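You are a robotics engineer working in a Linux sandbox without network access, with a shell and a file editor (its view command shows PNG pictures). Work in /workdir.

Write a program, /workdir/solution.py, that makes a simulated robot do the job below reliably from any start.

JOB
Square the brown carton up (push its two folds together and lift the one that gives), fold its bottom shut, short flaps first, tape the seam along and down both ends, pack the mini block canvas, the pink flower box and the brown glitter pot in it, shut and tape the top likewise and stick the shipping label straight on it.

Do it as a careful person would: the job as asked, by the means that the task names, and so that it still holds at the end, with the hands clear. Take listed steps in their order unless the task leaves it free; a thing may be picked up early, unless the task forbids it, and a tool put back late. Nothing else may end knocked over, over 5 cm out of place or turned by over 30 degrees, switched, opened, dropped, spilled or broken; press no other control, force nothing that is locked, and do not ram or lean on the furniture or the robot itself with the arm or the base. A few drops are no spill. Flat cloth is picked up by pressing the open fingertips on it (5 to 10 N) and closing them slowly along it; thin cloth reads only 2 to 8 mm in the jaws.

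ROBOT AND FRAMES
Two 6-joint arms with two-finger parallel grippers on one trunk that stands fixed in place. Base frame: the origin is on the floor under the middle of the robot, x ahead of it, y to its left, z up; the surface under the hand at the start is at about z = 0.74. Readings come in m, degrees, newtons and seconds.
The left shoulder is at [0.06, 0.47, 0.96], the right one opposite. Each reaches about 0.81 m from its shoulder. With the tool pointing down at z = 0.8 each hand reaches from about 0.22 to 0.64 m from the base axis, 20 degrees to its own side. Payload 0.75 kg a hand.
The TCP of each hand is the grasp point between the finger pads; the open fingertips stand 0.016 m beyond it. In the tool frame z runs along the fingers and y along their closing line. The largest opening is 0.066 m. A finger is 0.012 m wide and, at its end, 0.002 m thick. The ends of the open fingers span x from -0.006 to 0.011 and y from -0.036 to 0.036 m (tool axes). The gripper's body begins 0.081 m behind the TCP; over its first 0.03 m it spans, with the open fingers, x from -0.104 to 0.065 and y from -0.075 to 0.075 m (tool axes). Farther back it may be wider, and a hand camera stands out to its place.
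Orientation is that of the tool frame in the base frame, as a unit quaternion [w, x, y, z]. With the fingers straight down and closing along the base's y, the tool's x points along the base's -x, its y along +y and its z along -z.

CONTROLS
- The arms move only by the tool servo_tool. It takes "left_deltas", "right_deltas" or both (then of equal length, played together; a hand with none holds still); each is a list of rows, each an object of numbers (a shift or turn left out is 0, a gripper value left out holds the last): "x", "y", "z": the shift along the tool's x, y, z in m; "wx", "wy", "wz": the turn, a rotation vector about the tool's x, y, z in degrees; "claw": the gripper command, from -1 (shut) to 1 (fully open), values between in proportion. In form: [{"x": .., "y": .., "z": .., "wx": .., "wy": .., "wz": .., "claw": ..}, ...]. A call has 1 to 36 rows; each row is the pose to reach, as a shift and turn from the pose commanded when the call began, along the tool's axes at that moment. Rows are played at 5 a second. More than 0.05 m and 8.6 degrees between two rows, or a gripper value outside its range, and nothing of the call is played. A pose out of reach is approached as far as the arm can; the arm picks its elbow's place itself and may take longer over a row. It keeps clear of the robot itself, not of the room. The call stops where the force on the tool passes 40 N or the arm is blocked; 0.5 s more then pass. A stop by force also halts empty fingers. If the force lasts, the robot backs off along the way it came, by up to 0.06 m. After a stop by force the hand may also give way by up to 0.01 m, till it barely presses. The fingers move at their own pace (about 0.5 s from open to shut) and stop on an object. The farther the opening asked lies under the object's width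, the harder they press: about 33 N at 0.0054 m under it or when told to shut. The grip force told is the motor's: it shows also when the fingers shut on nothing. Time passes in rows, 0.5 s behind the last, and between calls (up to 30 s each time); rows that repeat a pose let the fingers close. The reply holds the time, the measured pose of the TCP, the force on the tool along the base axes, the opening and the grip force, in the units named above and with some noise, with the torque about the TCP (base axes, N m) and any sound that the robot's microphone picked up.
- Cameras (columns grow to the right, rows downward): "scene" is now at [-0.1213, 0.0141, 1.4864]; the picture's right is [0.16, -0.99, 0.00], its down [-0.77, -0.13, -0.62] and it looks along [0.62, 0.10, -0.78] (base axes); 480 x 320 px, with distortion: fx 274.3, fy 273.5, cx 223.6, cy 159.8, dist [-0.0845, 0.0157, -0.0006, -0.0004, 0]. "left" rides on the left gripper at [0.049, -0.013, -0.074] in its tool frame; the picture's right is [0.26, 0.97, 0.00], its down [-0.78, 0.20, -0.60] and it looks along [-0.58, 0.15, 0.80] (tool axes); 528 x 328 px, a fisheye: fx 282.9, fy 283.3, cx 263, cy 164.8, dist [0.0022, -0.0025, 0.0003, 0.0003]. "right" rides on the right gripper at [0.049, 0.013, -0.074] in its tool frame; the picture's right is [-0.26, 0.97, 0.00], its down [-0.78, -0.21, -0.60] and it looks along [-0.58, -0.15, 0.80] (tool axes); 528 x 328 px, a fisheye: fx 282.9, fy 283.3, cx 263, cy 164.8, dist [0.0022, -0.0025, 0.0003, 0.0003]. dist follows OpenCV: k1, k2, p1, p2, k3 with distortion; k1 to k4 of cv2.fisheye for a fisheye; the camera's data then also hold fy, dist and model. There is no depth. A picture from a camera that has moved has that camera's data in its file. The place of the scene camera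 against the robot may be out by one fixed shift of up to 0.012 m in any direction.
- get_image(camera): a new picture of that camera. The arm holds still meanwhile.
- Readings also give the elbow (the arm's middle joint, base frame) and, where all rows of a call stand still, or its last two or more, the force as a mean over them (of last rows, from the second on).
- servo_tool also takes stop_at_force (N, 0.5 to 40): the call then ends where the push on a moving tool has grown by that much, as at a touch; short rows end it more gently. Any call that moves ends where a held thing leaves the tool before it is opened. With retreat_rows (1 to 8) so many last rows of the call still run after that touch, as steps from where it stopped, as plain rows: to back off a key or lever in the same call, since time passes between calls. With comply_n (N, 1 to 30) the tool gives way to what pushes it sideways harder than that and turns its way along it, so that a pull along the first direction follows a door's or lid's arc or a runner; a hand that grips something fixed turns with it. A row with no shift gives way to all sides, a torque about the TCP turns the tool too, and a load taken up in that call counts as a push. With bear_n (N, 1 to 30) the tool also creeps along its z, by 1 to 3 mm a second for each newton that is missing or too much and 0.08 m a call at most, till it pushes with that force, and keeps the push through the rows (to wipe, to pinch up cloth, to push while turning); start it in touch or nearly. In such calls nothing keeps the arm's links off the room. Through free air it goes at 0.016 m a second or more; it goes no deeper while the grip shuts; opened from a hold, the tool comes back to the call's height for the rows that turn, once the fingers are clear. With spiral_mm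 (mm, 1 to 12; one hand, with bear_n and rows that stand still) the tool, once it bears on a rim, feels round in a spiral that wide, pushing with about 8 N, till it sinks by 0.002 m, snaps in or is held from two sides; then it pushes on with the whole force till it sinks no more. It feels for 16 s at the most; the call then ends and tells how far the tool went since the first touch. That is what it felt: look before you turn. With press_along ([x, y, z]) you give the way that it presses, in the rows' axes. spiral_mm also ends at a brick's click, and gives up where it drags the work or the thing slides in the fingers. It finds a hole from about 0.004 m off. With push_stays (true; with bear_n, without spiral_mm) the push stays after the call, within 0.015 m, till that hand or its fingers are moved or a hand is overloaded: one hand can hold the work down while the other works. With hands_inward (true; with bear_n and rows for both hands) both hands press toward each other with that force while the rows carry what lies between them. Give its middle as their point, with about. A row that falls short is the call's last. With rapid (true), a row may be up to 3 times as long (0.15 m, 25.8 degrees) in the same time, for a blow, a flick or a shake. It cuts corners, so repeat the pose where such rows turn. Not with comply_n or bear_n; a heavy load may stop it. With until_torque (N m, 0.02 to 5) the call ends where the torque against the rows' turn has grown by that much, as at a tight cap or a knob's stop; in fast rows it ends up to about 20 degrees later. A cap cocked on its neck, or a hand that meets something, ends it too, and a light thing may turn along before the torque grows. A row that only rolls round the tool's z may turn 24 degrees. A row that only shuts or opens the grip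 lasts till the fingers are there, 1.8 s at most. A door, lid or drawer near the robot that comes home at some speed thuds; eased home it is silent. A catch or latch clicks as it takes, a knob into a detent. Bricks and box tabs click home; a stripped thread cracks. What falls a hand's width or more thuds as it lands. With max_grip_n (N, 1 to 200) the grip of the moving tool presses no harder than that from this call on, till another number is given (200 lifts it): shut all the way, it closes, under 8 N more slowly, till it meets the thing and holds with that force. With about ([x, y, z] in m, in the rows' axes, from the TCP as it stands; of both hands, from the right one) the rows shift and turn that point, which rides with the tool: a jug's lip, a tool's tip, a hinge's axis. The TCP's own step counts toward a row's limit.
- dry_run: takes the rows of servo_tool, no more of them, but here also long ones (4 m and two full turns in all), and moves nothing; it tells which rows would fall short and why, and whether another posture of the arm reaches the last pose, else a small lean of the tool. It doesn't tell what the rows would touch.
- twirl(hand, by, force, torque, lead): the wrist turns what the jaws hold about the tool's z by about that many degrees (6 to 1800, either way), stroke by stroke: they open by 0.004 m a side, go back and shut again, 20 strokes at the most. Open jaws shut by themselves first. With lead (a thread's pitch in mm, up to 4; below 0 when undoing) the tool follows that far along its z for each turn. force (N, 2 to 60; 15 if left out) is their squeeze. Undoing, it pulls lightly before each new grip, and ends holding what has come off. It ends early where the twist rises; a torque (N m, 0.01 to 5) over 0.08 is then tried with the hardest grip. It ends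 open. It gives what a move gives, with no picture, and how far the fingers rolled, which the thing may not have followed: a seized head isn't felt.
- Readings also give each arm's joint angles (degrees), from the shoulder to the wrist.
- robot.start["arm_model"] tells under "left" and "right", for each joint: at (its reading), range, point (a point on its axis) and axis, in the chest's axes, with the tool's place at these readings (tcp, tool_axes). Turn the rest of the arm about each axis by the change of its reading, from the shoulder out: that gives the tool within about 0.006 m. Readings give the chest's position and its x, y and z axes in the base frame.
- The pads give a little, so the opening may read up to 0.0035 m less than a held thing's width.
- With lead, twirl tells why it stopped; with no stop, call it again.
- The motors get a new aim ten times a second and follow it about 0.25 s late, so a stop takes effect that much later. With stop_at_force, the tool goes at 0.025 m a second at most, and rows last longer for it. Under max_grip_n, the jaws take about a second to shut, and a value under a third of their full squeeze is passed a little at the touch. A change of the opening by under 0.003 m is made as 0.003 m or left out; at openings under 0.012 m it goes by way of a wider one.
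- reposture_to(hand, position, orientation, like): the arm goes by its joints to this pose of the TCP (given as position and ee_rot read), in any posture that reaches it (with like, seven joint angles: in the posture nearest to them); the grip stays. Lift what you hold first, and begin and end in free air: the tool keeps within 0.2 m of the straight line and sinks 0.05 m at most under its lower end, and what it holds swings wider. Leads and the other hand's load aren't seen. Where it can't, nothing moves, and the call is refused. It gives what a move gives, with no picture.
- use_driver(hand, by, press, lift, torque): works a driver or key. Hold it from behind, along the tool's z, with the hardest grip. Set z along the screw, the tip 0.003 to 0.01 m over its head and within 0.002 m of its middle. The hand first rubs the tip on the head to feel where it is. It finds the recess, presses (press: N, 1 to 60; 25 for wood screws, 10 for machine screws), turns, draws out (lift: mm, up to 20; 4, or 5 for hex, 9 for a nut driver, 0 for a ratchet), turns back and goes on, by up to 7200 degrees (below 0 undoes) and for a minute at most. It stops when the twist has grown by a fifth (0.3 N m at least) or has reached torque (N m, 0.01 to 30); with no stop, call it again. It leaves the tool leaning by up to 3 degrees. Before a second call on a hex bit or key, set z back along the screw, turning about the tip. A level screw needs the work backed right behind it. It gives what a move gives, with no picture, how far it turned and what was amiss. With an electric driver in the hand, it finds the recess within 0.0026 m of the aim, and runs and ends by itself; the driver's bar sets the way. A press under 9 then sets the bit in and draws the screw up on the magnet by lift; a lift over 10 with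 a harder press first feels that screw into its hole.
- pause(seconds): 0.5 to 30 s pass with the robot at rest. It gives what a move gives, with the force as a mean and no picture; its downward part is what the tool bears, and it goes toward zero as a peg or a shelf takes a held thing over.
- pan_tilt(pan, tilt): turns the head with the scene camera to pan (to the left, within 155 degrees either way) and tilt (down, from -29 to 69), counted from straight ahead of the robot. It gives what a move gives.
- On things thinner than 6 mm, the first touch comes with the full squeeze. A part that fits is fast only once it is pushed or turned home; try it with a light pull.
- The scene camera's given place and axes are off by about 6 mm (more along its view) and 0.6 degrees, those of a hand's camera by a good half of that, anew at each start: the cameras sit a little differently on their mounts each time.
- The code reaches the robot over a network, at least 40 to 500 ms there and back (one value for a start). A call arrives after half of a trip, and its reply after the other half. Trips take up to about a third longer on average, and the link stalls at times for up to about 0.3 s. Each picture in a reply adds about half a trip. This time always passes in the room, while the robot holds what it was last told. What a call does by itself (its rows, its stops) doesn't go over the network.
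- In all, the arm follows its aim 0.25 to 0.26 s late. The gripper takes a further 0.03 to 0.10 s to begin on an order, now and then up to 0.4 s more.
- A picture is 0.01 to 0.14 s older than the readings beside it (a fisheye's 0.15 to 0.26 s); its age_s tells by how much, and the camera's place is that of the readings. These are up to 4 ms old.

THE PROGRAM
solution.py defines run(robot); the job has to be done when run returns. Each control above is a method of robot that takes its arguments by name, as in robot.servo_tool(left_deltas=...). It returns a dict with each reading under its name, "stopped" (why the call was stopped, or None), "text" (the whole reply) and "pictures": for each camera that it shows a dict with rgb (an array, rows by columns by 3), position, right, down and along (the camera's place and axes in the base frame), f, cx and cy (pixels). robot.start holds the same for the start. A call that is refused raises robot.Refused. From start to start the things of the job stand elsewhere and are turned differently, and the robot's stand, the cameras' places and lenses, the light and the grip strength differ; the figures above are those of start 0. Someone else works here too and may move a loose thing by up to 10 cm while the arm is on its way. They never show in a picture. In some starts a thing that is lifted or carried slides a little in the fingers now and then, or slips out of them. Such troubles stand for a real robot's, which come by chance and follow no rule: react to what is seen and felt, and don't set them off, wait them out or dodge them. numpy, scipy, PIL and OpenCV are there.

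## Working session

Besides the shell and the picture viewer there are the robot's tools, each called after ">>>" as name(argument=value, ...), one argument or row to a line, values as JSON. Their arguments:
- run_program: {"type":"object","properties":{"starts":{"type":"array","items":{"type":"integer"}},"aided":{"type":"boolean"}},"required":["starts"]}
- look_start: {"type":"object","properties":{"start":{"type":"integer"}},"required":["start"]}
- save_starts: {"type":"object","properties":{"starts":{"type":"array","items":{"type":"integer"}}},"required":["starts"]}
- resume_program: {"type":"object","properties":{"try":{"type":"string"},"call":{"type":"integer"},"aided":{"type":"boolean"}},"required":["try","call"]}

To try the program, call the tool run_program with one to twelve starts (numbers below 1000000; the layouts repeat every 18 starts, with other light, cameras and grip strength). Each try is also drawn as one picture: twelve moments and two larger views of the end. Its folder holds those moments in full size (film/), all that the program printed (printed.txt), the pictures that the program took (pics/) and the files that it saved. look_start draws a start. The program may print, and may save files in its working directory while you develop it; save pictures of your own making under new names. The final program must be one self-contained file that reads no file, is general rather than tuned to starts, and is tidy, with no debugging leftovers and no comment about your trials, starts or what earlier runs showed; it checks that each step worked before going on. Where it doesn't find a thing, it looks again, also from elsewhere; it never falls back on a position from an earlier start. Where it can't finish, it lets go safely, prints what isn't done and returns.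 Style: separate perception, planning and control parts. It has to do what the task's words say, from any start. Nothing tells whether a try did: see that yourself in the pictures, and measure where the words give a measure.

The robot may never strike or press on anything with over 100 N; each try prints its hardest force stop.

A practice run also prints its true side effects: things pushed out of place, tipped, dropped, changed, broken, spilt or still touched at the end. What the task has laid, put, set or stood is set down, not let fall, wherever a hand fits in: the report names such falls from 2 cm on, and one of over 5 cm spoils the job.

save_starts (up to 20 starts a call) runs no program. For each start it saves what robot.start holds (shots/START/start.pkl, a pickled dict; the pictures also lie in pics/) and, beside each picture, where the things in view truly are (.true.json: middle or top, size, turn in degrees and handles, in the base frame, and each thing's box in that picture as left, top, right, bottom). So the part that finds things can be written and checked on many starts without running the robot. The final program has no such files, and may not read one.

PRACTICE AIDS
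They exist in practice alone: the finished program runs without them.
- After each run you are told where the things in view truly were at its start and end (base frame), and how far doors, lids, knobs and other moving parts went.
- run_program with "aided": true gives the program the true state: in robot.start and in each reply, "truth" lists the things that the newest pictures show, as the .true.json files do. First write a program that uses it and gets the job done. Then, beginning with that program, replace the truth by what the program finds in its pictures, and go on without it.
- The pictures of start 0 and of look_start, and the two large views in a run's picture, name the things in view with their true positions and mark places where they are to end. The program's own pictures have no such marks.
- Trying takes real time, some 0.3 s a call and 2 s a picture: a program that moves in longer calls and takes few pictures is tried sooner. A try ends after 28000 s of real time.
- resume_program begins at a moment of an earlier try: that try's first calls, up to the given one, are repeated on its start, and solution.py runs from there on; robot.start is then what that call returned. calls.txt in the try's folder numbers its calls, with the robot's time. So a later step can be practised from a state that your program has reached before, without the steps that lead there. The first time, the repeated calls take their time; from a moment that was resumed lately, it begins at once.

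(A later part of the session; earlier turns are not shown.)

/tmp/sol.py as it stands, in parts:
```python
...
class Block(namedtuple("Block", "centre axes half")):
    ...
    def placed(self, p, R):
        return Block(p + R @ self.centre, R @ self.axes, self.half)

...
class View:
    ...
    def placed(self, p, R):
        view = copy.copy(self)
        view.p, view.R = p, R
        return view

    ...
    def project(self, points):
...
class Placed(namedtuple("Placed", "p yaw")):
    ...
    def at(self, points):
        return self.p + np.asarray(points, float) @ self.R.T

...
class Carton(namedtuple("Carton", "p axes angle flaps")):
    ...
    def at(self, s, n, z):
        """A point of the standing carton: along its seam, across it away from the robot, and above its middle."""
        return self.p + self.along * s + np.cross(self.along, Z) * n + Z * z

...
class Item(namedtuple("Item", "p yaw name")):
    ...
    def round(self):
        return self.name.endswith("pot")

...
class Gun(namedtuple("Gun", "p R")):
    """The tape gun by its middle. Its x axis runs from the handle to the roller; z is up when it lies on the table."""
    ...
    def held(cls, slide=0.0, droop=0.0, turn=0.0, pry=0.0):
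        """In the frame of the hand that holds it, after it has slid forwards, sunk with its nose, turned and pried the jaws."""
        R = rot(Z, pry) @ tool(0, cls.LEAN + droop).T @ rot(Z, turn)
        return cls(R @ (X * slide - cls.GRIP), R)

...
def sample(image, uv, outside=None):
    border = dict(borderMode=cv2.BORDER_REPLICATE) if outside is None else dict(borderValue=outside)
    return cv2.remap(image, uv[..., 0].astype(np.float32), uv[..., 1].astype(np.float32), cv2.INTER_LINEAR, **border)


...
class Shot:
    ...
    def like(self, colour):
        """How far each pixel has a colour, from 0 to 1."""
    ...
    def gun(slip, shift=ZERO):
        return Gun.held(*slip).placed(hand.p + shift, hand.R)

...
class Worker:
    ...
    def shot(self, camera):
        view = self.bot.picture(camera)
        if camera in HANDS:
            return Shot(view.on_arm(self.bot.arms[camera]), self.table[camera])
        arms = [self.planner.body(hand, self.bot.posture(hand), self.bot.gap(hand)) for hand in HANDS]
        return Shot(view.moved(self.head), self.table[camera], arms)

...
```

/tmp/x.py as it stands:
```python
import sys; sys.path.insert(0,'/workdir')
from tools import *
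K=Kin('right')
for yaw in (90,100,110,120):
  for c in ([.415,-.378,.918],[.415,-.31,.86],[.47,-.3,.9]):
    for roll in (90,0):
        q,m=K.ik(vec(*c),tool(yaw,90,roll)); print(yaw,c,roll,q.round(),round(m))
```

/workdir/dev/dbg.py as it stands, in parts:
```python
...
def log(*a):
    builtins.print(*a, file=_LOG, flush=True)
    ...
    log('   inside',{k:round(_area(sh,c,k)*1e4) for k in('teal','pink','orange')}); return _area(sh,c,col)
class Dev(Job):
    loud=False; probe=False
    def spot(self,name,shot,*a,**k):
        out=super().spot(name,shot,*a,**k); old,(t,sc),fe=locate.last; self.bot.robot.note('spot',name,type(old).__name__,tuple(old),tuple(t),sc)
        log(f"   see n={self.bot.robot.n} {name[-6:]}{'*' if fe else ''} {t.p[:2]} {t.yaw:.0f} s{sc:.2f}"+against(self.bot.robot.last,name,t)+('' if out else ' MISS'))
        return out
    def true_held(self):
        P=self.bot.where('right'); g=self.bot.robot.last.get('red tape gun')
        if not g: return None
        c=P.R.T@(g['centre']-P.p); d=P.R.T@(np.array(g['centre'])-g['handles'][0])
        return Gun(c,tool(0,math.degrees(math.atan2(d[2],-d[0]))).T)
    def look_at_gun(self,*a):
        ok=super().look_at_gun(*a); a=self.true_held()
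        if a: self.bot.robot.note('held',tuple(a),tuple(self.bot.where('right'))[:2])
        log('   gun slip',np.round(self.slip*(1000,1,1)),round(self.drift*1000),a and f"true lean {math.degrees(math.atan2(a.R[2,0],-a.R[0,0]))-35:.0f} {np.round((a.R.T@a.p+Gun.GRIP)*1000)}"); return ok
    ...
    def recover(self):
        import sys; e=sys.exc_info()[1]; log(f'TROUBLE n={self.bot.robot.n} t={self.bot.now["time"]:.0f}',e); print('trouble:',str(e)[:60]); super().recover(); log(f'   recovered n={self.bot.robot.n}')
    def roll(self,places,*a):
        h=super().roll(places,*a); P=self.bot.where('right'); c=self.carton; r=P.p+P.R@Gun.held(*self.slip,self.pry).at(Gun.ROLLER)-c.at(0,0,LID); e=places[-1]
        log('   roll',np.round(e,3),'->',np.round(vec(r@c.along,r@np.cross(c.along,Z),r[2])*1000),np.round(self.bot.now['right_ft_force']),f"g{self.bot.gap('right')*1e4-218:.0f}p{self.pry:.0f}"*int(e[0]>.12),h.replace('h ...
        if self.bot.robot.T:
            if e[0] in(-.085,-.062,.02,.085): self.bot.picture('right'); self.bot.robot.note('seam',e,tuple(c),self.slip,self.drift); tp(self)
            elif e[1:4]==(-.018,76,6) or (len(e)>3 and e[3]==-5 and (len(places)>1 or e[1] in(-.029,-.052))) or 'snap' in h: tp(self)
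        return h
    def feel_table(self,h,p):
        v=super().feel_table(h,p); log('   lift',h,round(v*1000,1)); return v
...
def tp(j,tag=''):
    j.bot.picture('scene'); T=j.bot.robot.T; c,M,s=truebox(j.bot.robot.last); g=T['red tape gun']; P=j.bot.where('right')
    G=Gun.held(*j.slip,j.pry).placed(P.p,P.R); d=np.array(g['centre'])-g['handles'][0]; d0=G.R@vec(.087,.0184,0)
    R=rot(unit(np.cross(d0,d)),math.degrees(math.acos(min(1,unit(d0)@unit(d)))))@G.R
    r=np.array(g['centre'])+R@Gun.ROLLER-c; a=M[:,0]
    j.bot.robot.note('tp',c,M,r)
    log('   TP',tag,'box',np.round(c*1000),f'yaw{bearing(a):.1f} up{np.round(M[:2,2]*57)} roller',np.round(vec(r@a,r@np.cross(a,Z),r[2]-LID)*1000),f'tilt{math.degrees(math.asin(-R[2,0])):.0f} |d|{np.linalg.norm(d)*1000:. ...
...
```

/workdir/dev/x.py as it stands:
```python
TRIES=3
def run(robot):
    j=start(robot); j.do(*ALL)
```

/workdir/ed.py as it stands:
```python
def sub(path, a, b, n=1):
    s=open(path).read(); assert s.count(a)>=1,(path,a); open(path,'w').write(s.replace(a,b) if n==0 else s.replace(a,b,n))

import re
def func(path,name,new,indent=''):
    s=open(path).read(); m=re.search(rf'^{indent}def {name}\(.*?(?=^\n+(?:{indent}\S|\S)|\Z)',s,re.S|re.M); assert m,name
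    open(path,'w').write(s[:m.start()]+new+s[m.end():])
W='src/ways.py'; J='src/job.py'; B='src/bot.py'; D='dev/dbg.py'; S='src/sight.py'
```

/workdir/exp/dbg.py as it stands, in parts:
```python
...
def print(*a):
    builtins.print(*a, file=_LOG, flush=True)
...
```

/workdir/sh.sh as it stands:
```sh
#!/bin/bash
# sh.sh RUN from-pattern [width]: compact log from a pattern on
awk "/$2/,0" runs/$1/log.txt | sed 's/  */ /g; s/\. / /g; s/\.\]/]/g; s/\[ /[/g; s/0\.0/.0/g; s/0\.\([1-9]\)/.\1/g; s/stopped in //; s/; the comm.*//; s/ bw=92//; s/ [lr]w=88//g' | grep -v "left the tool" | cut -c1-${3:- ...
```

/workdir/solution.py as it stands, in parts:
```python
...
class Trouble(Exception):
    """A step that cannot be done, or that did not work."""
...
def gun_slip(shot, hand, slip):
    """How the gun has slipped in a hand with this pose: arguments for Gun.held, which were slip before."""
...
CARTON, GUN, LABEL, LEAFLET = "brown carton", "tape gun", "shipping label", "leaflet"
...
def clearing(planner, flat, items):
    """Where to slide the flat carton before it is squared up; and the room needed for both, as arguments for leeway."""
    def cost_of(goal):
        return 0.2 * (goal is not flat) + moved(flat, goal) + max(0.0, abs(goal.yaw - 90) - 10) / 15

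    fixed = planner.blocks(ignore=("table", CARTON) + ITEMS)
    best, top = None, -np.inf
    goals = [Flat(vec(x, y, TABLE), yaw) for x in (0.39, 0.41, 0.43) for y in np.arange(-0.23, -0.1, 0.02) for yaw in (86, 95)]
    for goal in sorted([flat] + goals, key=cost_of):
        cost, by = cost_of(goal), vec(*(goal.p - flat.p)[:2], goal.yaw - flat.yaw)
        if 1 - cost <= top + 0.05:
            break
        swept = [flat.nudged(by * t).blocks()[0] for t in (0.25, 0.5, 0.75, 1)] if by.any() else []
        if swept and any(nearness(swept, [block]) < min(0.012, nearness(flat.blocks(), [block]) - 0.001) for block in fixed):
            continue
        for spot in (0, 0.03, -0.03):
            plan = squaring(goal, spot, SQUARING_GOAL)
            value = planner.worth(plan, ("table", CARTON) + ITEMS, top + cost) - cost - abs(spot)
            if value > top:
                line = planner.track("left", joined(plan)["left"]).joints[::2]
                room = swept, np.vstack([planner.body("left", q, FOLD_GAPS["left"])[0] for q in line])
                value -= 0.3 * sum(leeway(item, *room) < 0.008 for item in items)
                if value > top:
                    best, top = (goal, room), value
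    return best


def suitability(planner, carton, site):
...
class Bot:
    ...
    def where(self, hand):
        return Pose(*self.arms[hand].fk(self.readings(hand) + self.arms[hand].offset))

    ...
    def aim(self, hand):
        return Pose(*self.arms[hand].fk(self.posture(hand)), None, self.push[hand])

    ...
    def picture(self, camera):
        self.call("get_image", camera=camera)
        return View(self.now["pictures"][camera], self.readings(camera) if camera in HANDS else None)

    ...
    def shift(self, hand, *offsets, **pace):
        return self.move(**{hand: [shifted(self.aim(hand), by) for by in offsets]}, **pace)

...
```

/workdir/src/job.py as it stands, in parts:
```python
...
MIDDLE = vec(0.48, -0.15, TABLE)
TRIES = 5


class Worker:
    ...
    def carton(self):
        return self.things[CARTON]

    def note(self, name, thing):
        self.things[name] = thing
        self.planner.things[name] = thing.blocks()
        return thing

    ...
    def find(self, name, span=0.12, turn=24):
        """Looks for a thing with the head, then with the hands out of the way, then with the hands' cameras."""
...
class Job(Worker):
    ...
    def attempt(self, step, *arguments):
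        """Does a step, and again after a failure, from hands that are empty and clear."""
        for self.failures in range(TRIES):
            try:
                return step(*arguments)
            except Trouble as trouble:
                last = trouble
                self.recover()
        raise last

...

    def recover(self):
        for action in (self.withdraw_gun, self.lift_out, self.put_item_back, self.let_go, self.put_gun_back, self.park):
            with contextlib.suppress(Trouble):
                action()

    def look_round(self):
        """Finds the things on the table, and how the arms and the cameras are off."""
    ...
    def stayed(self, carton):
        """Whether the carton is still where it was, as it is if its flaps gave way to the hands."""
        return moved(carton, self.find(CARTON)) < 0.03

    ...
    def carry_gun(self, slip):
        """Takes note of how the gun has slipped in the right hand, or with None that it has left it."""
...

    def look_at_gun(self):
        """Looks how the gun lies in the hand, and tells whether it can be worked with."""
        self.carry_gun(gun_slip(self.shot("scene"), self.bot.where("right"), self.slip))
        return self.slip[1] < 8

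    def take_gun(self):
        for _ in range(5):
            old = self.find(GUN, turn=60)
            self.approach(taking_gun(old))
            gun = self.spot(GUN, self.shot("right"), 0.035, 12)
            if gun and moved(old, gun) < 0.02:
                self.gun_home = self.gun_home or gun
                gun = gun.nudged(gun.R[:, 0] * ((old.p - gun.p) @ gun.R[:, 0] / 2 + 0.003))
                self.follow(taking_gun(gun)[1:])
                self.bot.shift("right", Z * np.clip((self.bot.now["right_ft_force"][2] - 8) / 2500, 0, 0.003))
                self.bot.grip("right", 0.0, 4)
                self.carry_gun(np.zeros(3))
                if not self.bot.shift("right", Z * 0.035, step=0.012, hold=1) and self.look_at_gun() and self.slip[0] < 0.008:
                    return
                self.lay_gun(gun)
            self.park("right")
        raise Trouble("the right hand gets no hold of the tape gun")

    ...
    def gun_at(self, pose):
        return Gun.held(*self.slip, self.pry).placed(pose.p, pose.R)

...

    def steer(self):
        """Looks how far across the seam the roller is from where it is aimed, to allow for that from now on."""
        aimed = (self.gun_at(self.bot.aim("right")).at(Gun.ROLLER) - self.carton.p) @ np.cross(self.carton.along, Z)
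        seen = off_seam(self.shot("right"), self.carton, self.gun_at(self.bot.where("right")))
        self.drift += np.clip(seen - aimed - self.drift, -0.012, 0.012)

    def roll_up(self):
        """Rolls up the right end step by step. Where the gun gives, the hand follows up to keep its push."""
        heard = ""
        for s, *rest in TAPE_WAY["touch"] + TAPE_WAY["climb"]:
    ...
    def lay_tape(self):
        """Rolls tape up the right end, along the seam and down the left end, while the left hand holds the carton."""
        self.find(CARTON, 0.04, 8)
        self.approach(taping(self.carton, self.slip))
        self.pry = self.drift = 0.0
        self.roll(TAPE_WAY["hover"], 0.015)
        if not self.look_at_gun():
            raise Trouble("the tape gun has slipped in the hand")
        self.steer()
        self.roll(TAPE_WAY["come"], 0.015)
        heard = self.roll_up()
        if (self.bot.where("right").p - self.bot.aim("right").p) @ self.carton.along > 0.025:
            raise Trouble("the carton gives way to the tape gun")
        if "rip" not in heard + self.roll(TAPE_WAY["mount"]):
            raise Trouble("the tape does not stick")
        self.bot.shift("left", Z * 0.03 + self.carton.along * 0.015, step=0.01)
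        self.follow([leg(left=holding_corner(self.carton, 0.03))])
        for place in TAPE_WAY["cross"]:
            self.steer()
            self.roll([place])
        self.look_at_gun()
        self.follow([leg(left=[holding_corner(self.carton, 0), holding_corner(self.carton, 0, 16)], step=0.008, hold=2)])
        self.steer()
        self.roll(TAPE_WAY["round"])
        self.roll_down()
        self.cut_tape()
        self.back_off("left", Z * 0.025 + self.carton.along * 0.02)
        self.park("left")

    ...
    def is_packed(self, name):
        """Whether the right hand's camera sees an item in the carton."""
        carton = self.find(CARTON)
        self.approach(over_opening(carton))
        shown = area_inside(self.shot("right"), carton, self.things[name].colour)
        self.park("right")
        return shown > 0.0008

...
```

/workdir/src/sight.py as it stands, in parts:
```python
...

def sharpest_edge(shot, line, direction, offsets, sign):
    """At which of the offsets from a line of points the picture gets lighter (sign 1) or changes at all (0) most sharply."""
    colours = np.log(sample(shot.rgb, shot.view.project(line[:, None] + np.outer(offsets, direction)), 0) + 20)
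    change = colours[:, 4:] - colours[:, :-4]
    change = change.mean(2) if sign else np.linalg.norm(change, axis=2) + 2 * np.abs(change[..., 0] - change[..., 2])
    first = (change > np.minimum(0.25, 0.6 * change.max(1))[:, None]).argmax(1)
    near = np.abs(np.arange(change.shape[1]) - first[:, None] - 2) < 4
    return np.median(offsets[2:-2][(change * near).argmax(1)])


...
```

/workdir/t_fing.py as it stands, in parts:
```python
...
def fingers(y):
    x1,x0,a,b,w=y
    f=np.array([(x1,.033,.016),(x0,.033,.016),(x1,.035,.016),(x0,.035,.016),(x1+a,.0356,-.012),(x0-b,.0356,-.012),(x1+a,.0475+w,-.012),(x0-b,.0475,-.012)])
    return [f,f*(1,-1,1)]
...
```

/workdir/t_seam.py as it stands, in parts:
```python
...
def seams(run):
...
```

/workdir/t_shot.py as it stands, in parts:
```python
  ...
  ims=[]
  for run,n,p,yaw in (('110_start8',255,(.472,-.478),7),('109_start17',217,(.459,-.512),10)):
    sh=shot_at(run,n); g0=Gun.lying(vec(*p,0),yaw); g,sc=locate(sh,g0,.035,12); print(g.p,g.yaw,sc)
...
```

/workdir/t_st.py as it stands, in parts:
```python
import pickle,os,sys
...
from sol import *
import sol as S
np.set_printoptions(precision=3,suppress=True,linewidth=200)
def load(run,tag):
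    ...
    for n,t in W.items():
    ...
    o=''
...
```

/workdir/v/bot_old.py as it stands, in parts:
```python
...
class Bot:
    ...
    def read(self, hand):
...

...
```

```bash
cd /workdir && ./sh.sh 110_start17 "== tape" 130 | head -26; grep -h "see n.* carton" runs/1{07,08,09,10}_*/log.txt | sed 's/.* s\([01]\.[0-9]\).*/\1/' | sort | uniq -c;  grep -H "see n.* carton.* s0.[3-6]" runs/1{08,09,10}_*/log.txt | cut -c6-110 | head -20
```

```text
== tape t=343 n=179
 see n=180 carton [.4 -.194] 111 s.84 err[-6 -1 -1] 1 tilt0 bBf=47 fBf=52 lBf=95 rBf=95
 see n=181 carton [.4 -.194] 111 s.84 err[-6 -1 -1] 1 tilt0 bBf=47 fBf=52 lBf=95 rBf=95
 hug bottom suit.7 1.0 [.382 -.205] 113 [6, 10] 1s
 see n=182 carton [.4 -.193] 111 s.84 err[-6 -1 -1] 1 tilt0 bBf=47 fBf=52 lBf=95 rBf=95
 see n=186 carton [.399 -.192] 111 s.78 err[-6 1 -1] 1 tilt0 bBf=47 fBf=52 lBf=95 rBf=95
 recognised n=198 bottom [.382 -.206] 114 a90 err[-4 -1 -1] 1 tilt0 bBf=47 bw=91 fBf=52 lBf=95 rBf=95 rw=89
 see n=199 carton [.382 -.206] 114 s.85 err[-4 -1 -1] 1 tilt0 bBf=47 bw=91 fBf=52 lBf=95 rBf=95 rw=89
 see n=201 carton [.382 -.206] 114 s.77 err[-4 -1 -1] 1 tilt0 bBf=47 bw=91 fBf=52 lBf=95 lw=89 rBf=95 rw=89
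 see n=205 pe gun [.46 -.512] 10 s.64
 see n=207 pe gun* [.457 -.511] 10 s.67 err[-7 -0 0] 0
 gun slip [-1 -0 0] 0 true lean 2 [7 -1 -32]
 see n=214 carton [.381 -.206] 113 s.67 err[-3 -0 -1] -0 tilt0 bBf=90 bw=91 fBf=90 lBf=95 lw=89 rw=89
 roll [-.085 .035 70 ] -> [-84 2 38] [-1 -0 -1] 
 TP box [384 -205 876] yaw113.0 up[-0 0] roller [-75 93 48] tilt63 |d|95 
 roll [-.15 -.053 76 ] -> [-150 2 -50] [1 0 4] 
 gun slip [4 0 0] 0 true lean 21 [8 -1 -35]
 roll [-.15 -.053 76 ] -> [-148 -7 -52] [10 6 -2] 
 roll [-.126 -.054 76 ] -> [-132 -8 -51] [-2 -4 -4] 
 roll [-.126 -.054 76 6 ] -> [-111 -5 -53] [-4 -6 -4] 
 roll [-.119 -.053 76 6 ] -> [-106 -4 -51] [-4 -10 -9] 
 roll [-.118 -.042 76 6 1.5 ] -> [-103 -3 -39] [4 -3 -13] 
 roll [-.118 -.03 76 6 1.5 ] -> [-103 -2 -27] [4 -3 -12] 
 roll [-.118 -.018 76 6 1.5 ] -> [-103 -2 -16] [4 -3 -12] 
 TP box [384 -205 876] yaw113.0 up[-0 0] roller [-122 64 -7] tilt69 |d|95 
 roll [-.062 .012 68 2 -7 ] -> [-60 -6 12] [-2 -7 2] 
      5 0.4
     28 0.5
    115 0.6
    371 0.7
    949 0.8
    160 0.9
108_start11/log.txt:   see n=189 carton [ 0.383 -0.203] 115 s0.68 err[ 6.  3. -1.] 1 tilt0 bw=92 lBf=97 l
108_start11/log.txt:   see n=217 carton [ 0.388 -0.197] 114 s0.68 err[ 6.  6. -1.] 1 tilt0 bBf=90 bw=92 f
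108_start11/log.txt:   see n=290 carton [ 0.391 -0.203] 116 s0.69 err[ 6.  6. -1.] 1 tilt0 bBf=90 bw=92 f
108_start11/log.txt:   see n=426 carton [ 0.385 -0.184] 96 s0.63 err[1. 6. 2.] 0 tilt0 bw=92 fBf=90 lBf=9
108_start11/log.txt:   see n=458 carton [ 0.384 -0.184] 96 s0.65 err[1. 7. 2.] -0 tilt0 bw=92 fBf=90 lBf=
108_start11/log.txt:   see n=489 carton [ 0.383 -0.185] 96 s0.65 err[0. 6. 2.] -0 tilt0 bBf=90 bw=92 lBf=
108_start11/log.txt:   see n=570 carton [ 0.385 -0.194] 112 s0.66 err[1. 7. 2.] 0 tilt0 bBf=90 bw=92 fBf=
108_start11/log.txt:   see n=598 carton [ 0.384 -0.197] 112 s0.68 err[1. 5. 2.] 0 tilt0 bBf=90 btf=90 bw=
108_start11/log.txt:   see n=668 carton [ 0.385 -0.198] 112 s0.68 err[2. 5. 2.] -0 tilt0 bBf=90 btf=90 bw
108_start11/log.txt:   see n=738 carton [ 0.386 -0.199] 112 s0.68 err[2. 5. 2.] 0 tilt0 bBf=90 btf=90 bw=
108_start12/log.txt:   see n=218 carton [ 0.383 -0.203] 115 s0.62 err[ 5. -1. -1.] 1 tilt0 bw=92 lBf=95 l
108_start12/log.txt:   see n=327 carton [ 0.421 -0.186] 94 s0.69 err[-1.  5.  0.] 1 tilt1 bBf=90 bw=92 fB
108_start12/log.txt:   see n=362 carton [ 0.384 -0.184] 96 s0.60 err[-4.  3.  2.] 0 tilt0 bBf=90 bw=92 fB
108_start12/log.txt:   see n=394 carton [ 0.383 -0.185] 95 s0.58 err[-2.  4.  2.] -1 tilt0 bw=92 fBf=90 l
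108_start12/log.txt:   see n=452 carton [ 0.38  -0.185] 96 s0.60 err[-4.  3.  2.] 0 tilt0 bw=92 fBf=90 lB
108_start12/log.txt:   see n=528 carton [ 0.385 -0.195] 111 s0.67 err[-0.  4.  2.] 0 tilt0 bBf=90 bw=92 f
108_start12/log.txt:   see n=556 carton [ 0.381 -0.199] 113 s0.59 err[-3.  1.  2.] 1 tilt0 bBf=90 btf=90 
108_start15/log.txt:   see n=241 carton [ 0.381 -0.2  ] 114 s0.68 err[-1.  1. -1.] 1 tilt0 bBf=90 bw=92 f
108_start15/log.txt:   see n=375 carton [ 0.383 -0.181] 97 s0.61 err[-7.  4.  2.] 1 tilt0 bw=92 fBf=90 lB
108_start15/log.txt:   see n=385 carton [ 0.294 -0.036] 90 s0.45 err[-24. -15.   2.] 27 tilt0 bw=92 fBf=9
```

```bash
cd /workdir && cat > t_x.py <<'E'
from t_seam import *
ims=[]
for run,ks in (('110_start17',(0,2)),('110_start8',(0,5)),('110_start12',(0,3))):
    D=list(seams(run))
    for k in ks:
        d=D[k]; im=cv2.resize(np.array(d['shot'].view.rgb),None,fx=.7,fy=.7)
        ims.append(cv2.putText(im,f"{run[9:]} {k} n{d['true'][1]*1e3:.0f}",(2,220),0,.45,(255,255,0),1))
cv2.imwrite('v/a.png',np.vstack([np.hstack(ims[i:i+3]) for i in (0,3)])[...,::-1])
E
python3 t_x.py;  ./sh.sh 110_start17 "== tape" 130 | sed -n 27,36p; ./sh.sh 108_start15 "n=375" 120 | head -14
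```

```text
 TP box [385 -205 876] yaw113.0 up[-0 0] roller [-55 40 12] tilt68 |d|96 
TROUBLE n=233 t=428 the tape does not stick
 gun slip [5 0 0] 9 true lean 8 [10 -1 -32]
 see n=246 pe gun [.465 -.513] 9 s.65 err[-5 -0 0] -0
 recovered n=246
 see n=247 carton [.383 -.206] 114 s.83 err[-3 -2 -1] 1 tilt0 bBf=54 bw=91 fBf=54 lBf=95 lw=89 rBf=95 rw=89
 see n=248 carton [.383 -.206] 114 s.83 err[-3 -2 -1] 1 tilt0 bBf=54 bw=91 fBf=54 lBf=95 lw=89 rBf=95 rw=89
 see n=250 carton [.382 -.206] 114 s.73 err[-3 -2 -1] 1 tilt0 bBf=54 bw=91 fBf=54 lBf=95 lw=89 rBf=95 rw=89
 see n=254 pe gun [.465 -.513] 9 s.65
 see n=256 pe gun* [.462 -.513] 9 s.66 err[-8 0 0] 0
 see n=375 carton [.383 -.181] 97 s.61 err[-7 4 2] 1 tilt0 fBf=90 lBf=93 rBf=93
 !! call 378 STOP row 6 (right hand): the force on the tool passed its limit at 55 N (the readings are from after the
TROUBLE n=378 t=721 a hand was stopped (row 6 (right hand): the force on the tool passed its limit at 55 N (the readings
 recovered n=384
 see n=385 carton [.294 -.036] 90 s.45 err[-24 -15 2] 27 tilt0 fBf=90 lBf=90
 inside {'teal': 31, 'pink': 2, 'orange': 5}
== pack_box t=747 n=388
 see n=389 er pot [.505 .145] 0 s.19 err[56 74 0] 0 MISS
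 see n=390 er pot [.505 .145] 0 s.19 err[56 74 0] 0 MISS
 see n=392 er pot* [.444 .075] 0 s.80 err[-5 4 0] 0
 see n=394 er box [.321 .189] -63 s.52 err[-6 4 0] -2
TROUBLE n=394 t=752 there is no room to put the pink flower box
 recovered n=394
 see n=395 carton [.314 -.02 ] 65 s.82 err[-5 2 2] 1 tilt0 bBf=90 lBf=90
```

View /workdir/v/a.png

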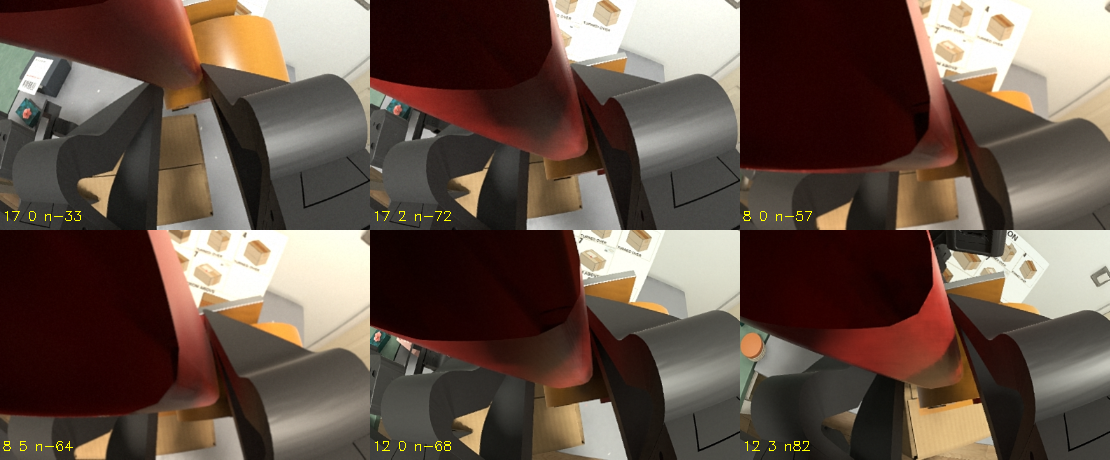

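```bash
cd /workdir && cat > e.py <<'E'
from ed import *
sub(S,'''def sharpest_edge(''','''def seated(shot, gun):
    """Whether the picture of the hand that holds the gun shows its handle as deep between the fingers as reckoned."""
    points = gun.at(np.array(list(itertools.product((-0.085, -0.075, -0.065), (-0.022, -0.018, -0.014), (-0.002, 0.001)))))
    return sample(shot.like("red"), shot.view.project(points)[None]).mean() > 0.4


def sharpest_edge(''')
E
python3 e.py; cat > t_x.py <<'E'
from t_seam import *
for run in ('110_start17','110_start8','110_start12','110_start13'):
    o=''
    for d in seams(run):
        g=Gun.held().placed(d['hand'].p,d['hand'].R); sh=d['shot']
        for z in (-.003,.003):
            P=g.at(np.array(list(itertools.product((-0.085, -0.075, -0.065), (-0.022, -0.018, -0.014), (z, z+.003))))); uv=sh.view.project(P)
            o+=f"{sample(sh.like('red'),uv[None]).mean()*10:.0f}/"
        o=o[:-1]+' '
    print(run,o,uv.min(0).round(),uv.max(0).round())
E
python3 t_x.py
```

```text
110_start17 2/0 6/2 8/5 9/6 10/10 10/10  [190.  98.] [267. 166.]
110_start8 10/10 10/10 10/9 10/10 10/10 10/10 10/10 10/10 10/10  [181. 145.] [267. 203.]
110_start12 10/5 8/5 10/10 10/10 10/6 7/4 10/10 10/10 10/6 7/4 10/10 10/10 10/6 8/5 10/10 10/10  [204.  98.] [282. 169.]
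110_start13 10/9 10/7 10/10 10/10 10/9 8/9 9/10 10/10  [182. 126.] [263. 187.]
```

```bash
cd /workdir && cat > t_x.py <<'E'
from t_seam import *
D=[d for run in ('110_start17','110_start8','110_start12','110_start13') for d in seams(run)]
xs=(-.095,-.085,-.075,-.06); ys=(-.029,-.024,-.018,-.012,-.008); zs=(-.012,-.004,.004,.012)
P=np.array(list(itertools.product(xs,ys,zs)))
V=np.array([sample(cv2.blur(d['shot'].like('red'),(15,15)),d['shot'].view.project(Gun.held().placed(d['hand'].p,d['hand'].R).at(P))[None],0)[0] for d in D])
sc=V[2:].min(0)-V[0]
for i in np.argsort(-sc)[:10]: print(P[i],V[:2,i].round(1),V[2:,i].min().round(2),D[4]['shot'].view.project(Gun.held().placed(D[4]['hand'].p,D[4]['hand'].R).at(P[i:i+1])).round())
E
python3 t_x.py
```

```text
[-0.095 -0.029  0.004] [0. 0.] 1.0 [[115.  98.]]
[-0.085 -0.029  0.004] [0. 0.] 1.0 [[152. 127.]]
[-0.095 -0.024  0.012] [0. 0.] 0.99 [[142. 141.]]
[-0.085 -0.024  0.004] [0. 0.] 0.97 [[179. 118.]]
[-0.075 -0.029 -0.004] [0. 0.] 0.95 [[179. 112.]]
[-0.06  -0.024 -0.012] [0.  0.9] 0.89 [[222. 106.]]
[-0.085 -0.018  0.004] [0.1 0.3] 0.86 [[214. 108.]]
[-0.095 -0.029  0.012] [0. 0.] 0.77 [[111. 151.]]
[-0.095 -0.018  0.012] [0. 0.] 0.76 [[187. 128.]]
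[-0.06  -0.029 -0.012] [0.1 0. ] 0.77 [[205. 111.]]
```

```bash
cd /workdir && cat > e.py <<'E'
from ed import *
func(S,'seated','''def seated(shot, hand):
    """Whether the picture of a hand with this pose shows the gun's handle deep enough between its fingers."""
    tail = np.array(list(itertools.product(np.linspace(-0.095, -0.085, 5), np.linspace(-0.029, -0.024, 5), [0.004])))
    return sample(shot.like("red"), shot.view.project(Gun.held().placed(hand.p, hand.R).at(tail))[None]).mean() > 0.5
''','')
func(J,'look_at_gun','''    def look_at_gun(self):
        """Looks how the gun lies in the hand."""
        self.carry_gun(gun_slip(self.shot("scene"), self.bot.where("right"), self.slip))

    def has_gun(self, shot):
        """Whether the gun lies in the hand so that it can be worked with."""
        return self.slip[1] < 8 and seated(shot, self.bot.where("right"))
''','    ')
sub(J,'''                if not self.bot.shift("right", Z * 0.035, step=0.012, hold=1) and self.look_at_gun() and self.slip[0] < 0.008:
                    return
''','''                stopped = self.bot.shift("right", Z * 0.035, step=0.012, hold=1)
                self.look_at_gun()
                if not stopped and self.slip[0] < 0.009 and self.has_gun(self.shot("right")):
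                    return
''')
sub(J,'''        if not self.look_at_gun():
            raise Trouble("the tape gun has slipped in the hand")
''','''        self.look_at_gun()
''')
func(J,'steer','''    def steer(self):
        """Looks how far across the seam the roller is from where it is aimed, to allow for that from now on."""
        shot = self.shot("right")
        if not self.has_gun(shot):
            raise Trouble("the tape gun has slipped in the hand")
        aimed = (self.gun_at(self.bot.aim("right")).at(Gun.ROLLER) - self.carton.p) @ np.cross(self.carton.along, Z)
        seen = off_seam(shot, self.carton, self.gun_at(self.bot.where("right")))
        self.drift += np.clip(seen - aimed - self.drift, -0.012, 0.012)
''','    ')
sub(J,'''        self.find(CARTON, 0.04, 8)
''','''        if not self.stayed(self.carton):
            raise Trouble("the carton has moved under the hand")
''')
func(J,'recover','''    def recover(self):
        for action in (self.withdraw_gun, self.lift_out, self.put_item_back, self.let_go, self.put_gun_back, self.park,
                       lambda: self.find(CARTON, 0.25, 56)):
            with contextlib.suppress(*MISHAPS):
                action()
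''','    ')
sub(J,'''            except Trouble as trouble:
                last = trouble''','''            except MISHAPS as trouble:
                last = trouble''')
sub(J,'''        except Trouble as trouble:
            print(''','''        except MISHAPS as trouble:
            print(''')
sub(J,'''TRIES = 5
''','''TRIES = 5
MISHAPS = Trouble, ValueError, LookupError, cv2.error  # the latter come of pictures that show nothing to work on
''')
sub(J,'return shown > 0.0008','return shown > 0.0018')
sub(W,'''                    best, top = (goal, room), value
    return best''','''                    best, top = (goal, room), value
    if best is None:
        raise Trouble("there is no room to square the carton up")
    return best''')
s=open(D).read()
s=s.replace("ok=super().look_at_gun(*a); a=self.true_held()","ok=super().look_at_gun(); a=self.true_held()")
s=s.replace("""            if e[0] in(-.085,-.062,.02,.085): self.bot.picture('right'); self.bot.robot.note('seam',e,tuple(c),self.slip,self.drift); tp(self)
            elif e[1:4]==(-.018,76,6) or (len(e)>3 and e[3]==-5 and (len(places)>1 or e[1] in(-.029,-.052))) or 'snap' in h: tp(self)
        return h
""","""            if e[1:4]==(-.018,76,6) or (len(e)>3 and e[3]==-5 and (len(places)>1 or e[1]==-.052)) or 'snap' in h: tp(self)
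        self.e=e
        return h
    def steer(self):
        d=self.drift; super().steer(); self.bot.robot.note('seam',self.e,tuple(self.carton),self.slip,self.drift,self.pry)
        log(f"   roll steer -> [n{off_seam.last*1e3:.0f} d{self.drift*1e3:.0f}] []")
        if self.bot.robot.T: tp(self)
""")
s=s.replace("class Dev(Job):","""_off=off_seam
def off_seam(*a):
    off_seam.last=_off(*a); return off_seam.last
class Dev(Job):""")
s=s.replace("import sys; e=sys.exc_info()[1];","import sys; e=sys.exc_info()[1]; isinstance(e,Trouble) or log(traceback.format_exc());")
open(D,'w').write(s)
E
python3 e.py; ./mk.sh dev/dbg.py dev/x.py && python3 -m pyflakes solution.py 2>/dev/null | head; grep -n "def withdraw_gun" -A9 src/job.py
```

```text
476:    def withdraw_gun(self):
477-        """If the hand was stopped with the gun at the carton, takes the gun off it."""
478-        if self.slip is not None:
479-            s, z = self.roller()
480-            if abs(s) < END + 0.04 and -0.08 < z < 0.04:
481-                out = self.carton.along * np.copysign(0.03 * (z < 0), s)
482-                self.back_off("right", out, out + Z * (max(0.0, -z) + 0.05))
483-
484-    def put_gun_back(self):
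485-        """Lays the gun where it lay; while the carton has yet to be turned over, no nearer to it than leaves room for that."""
```

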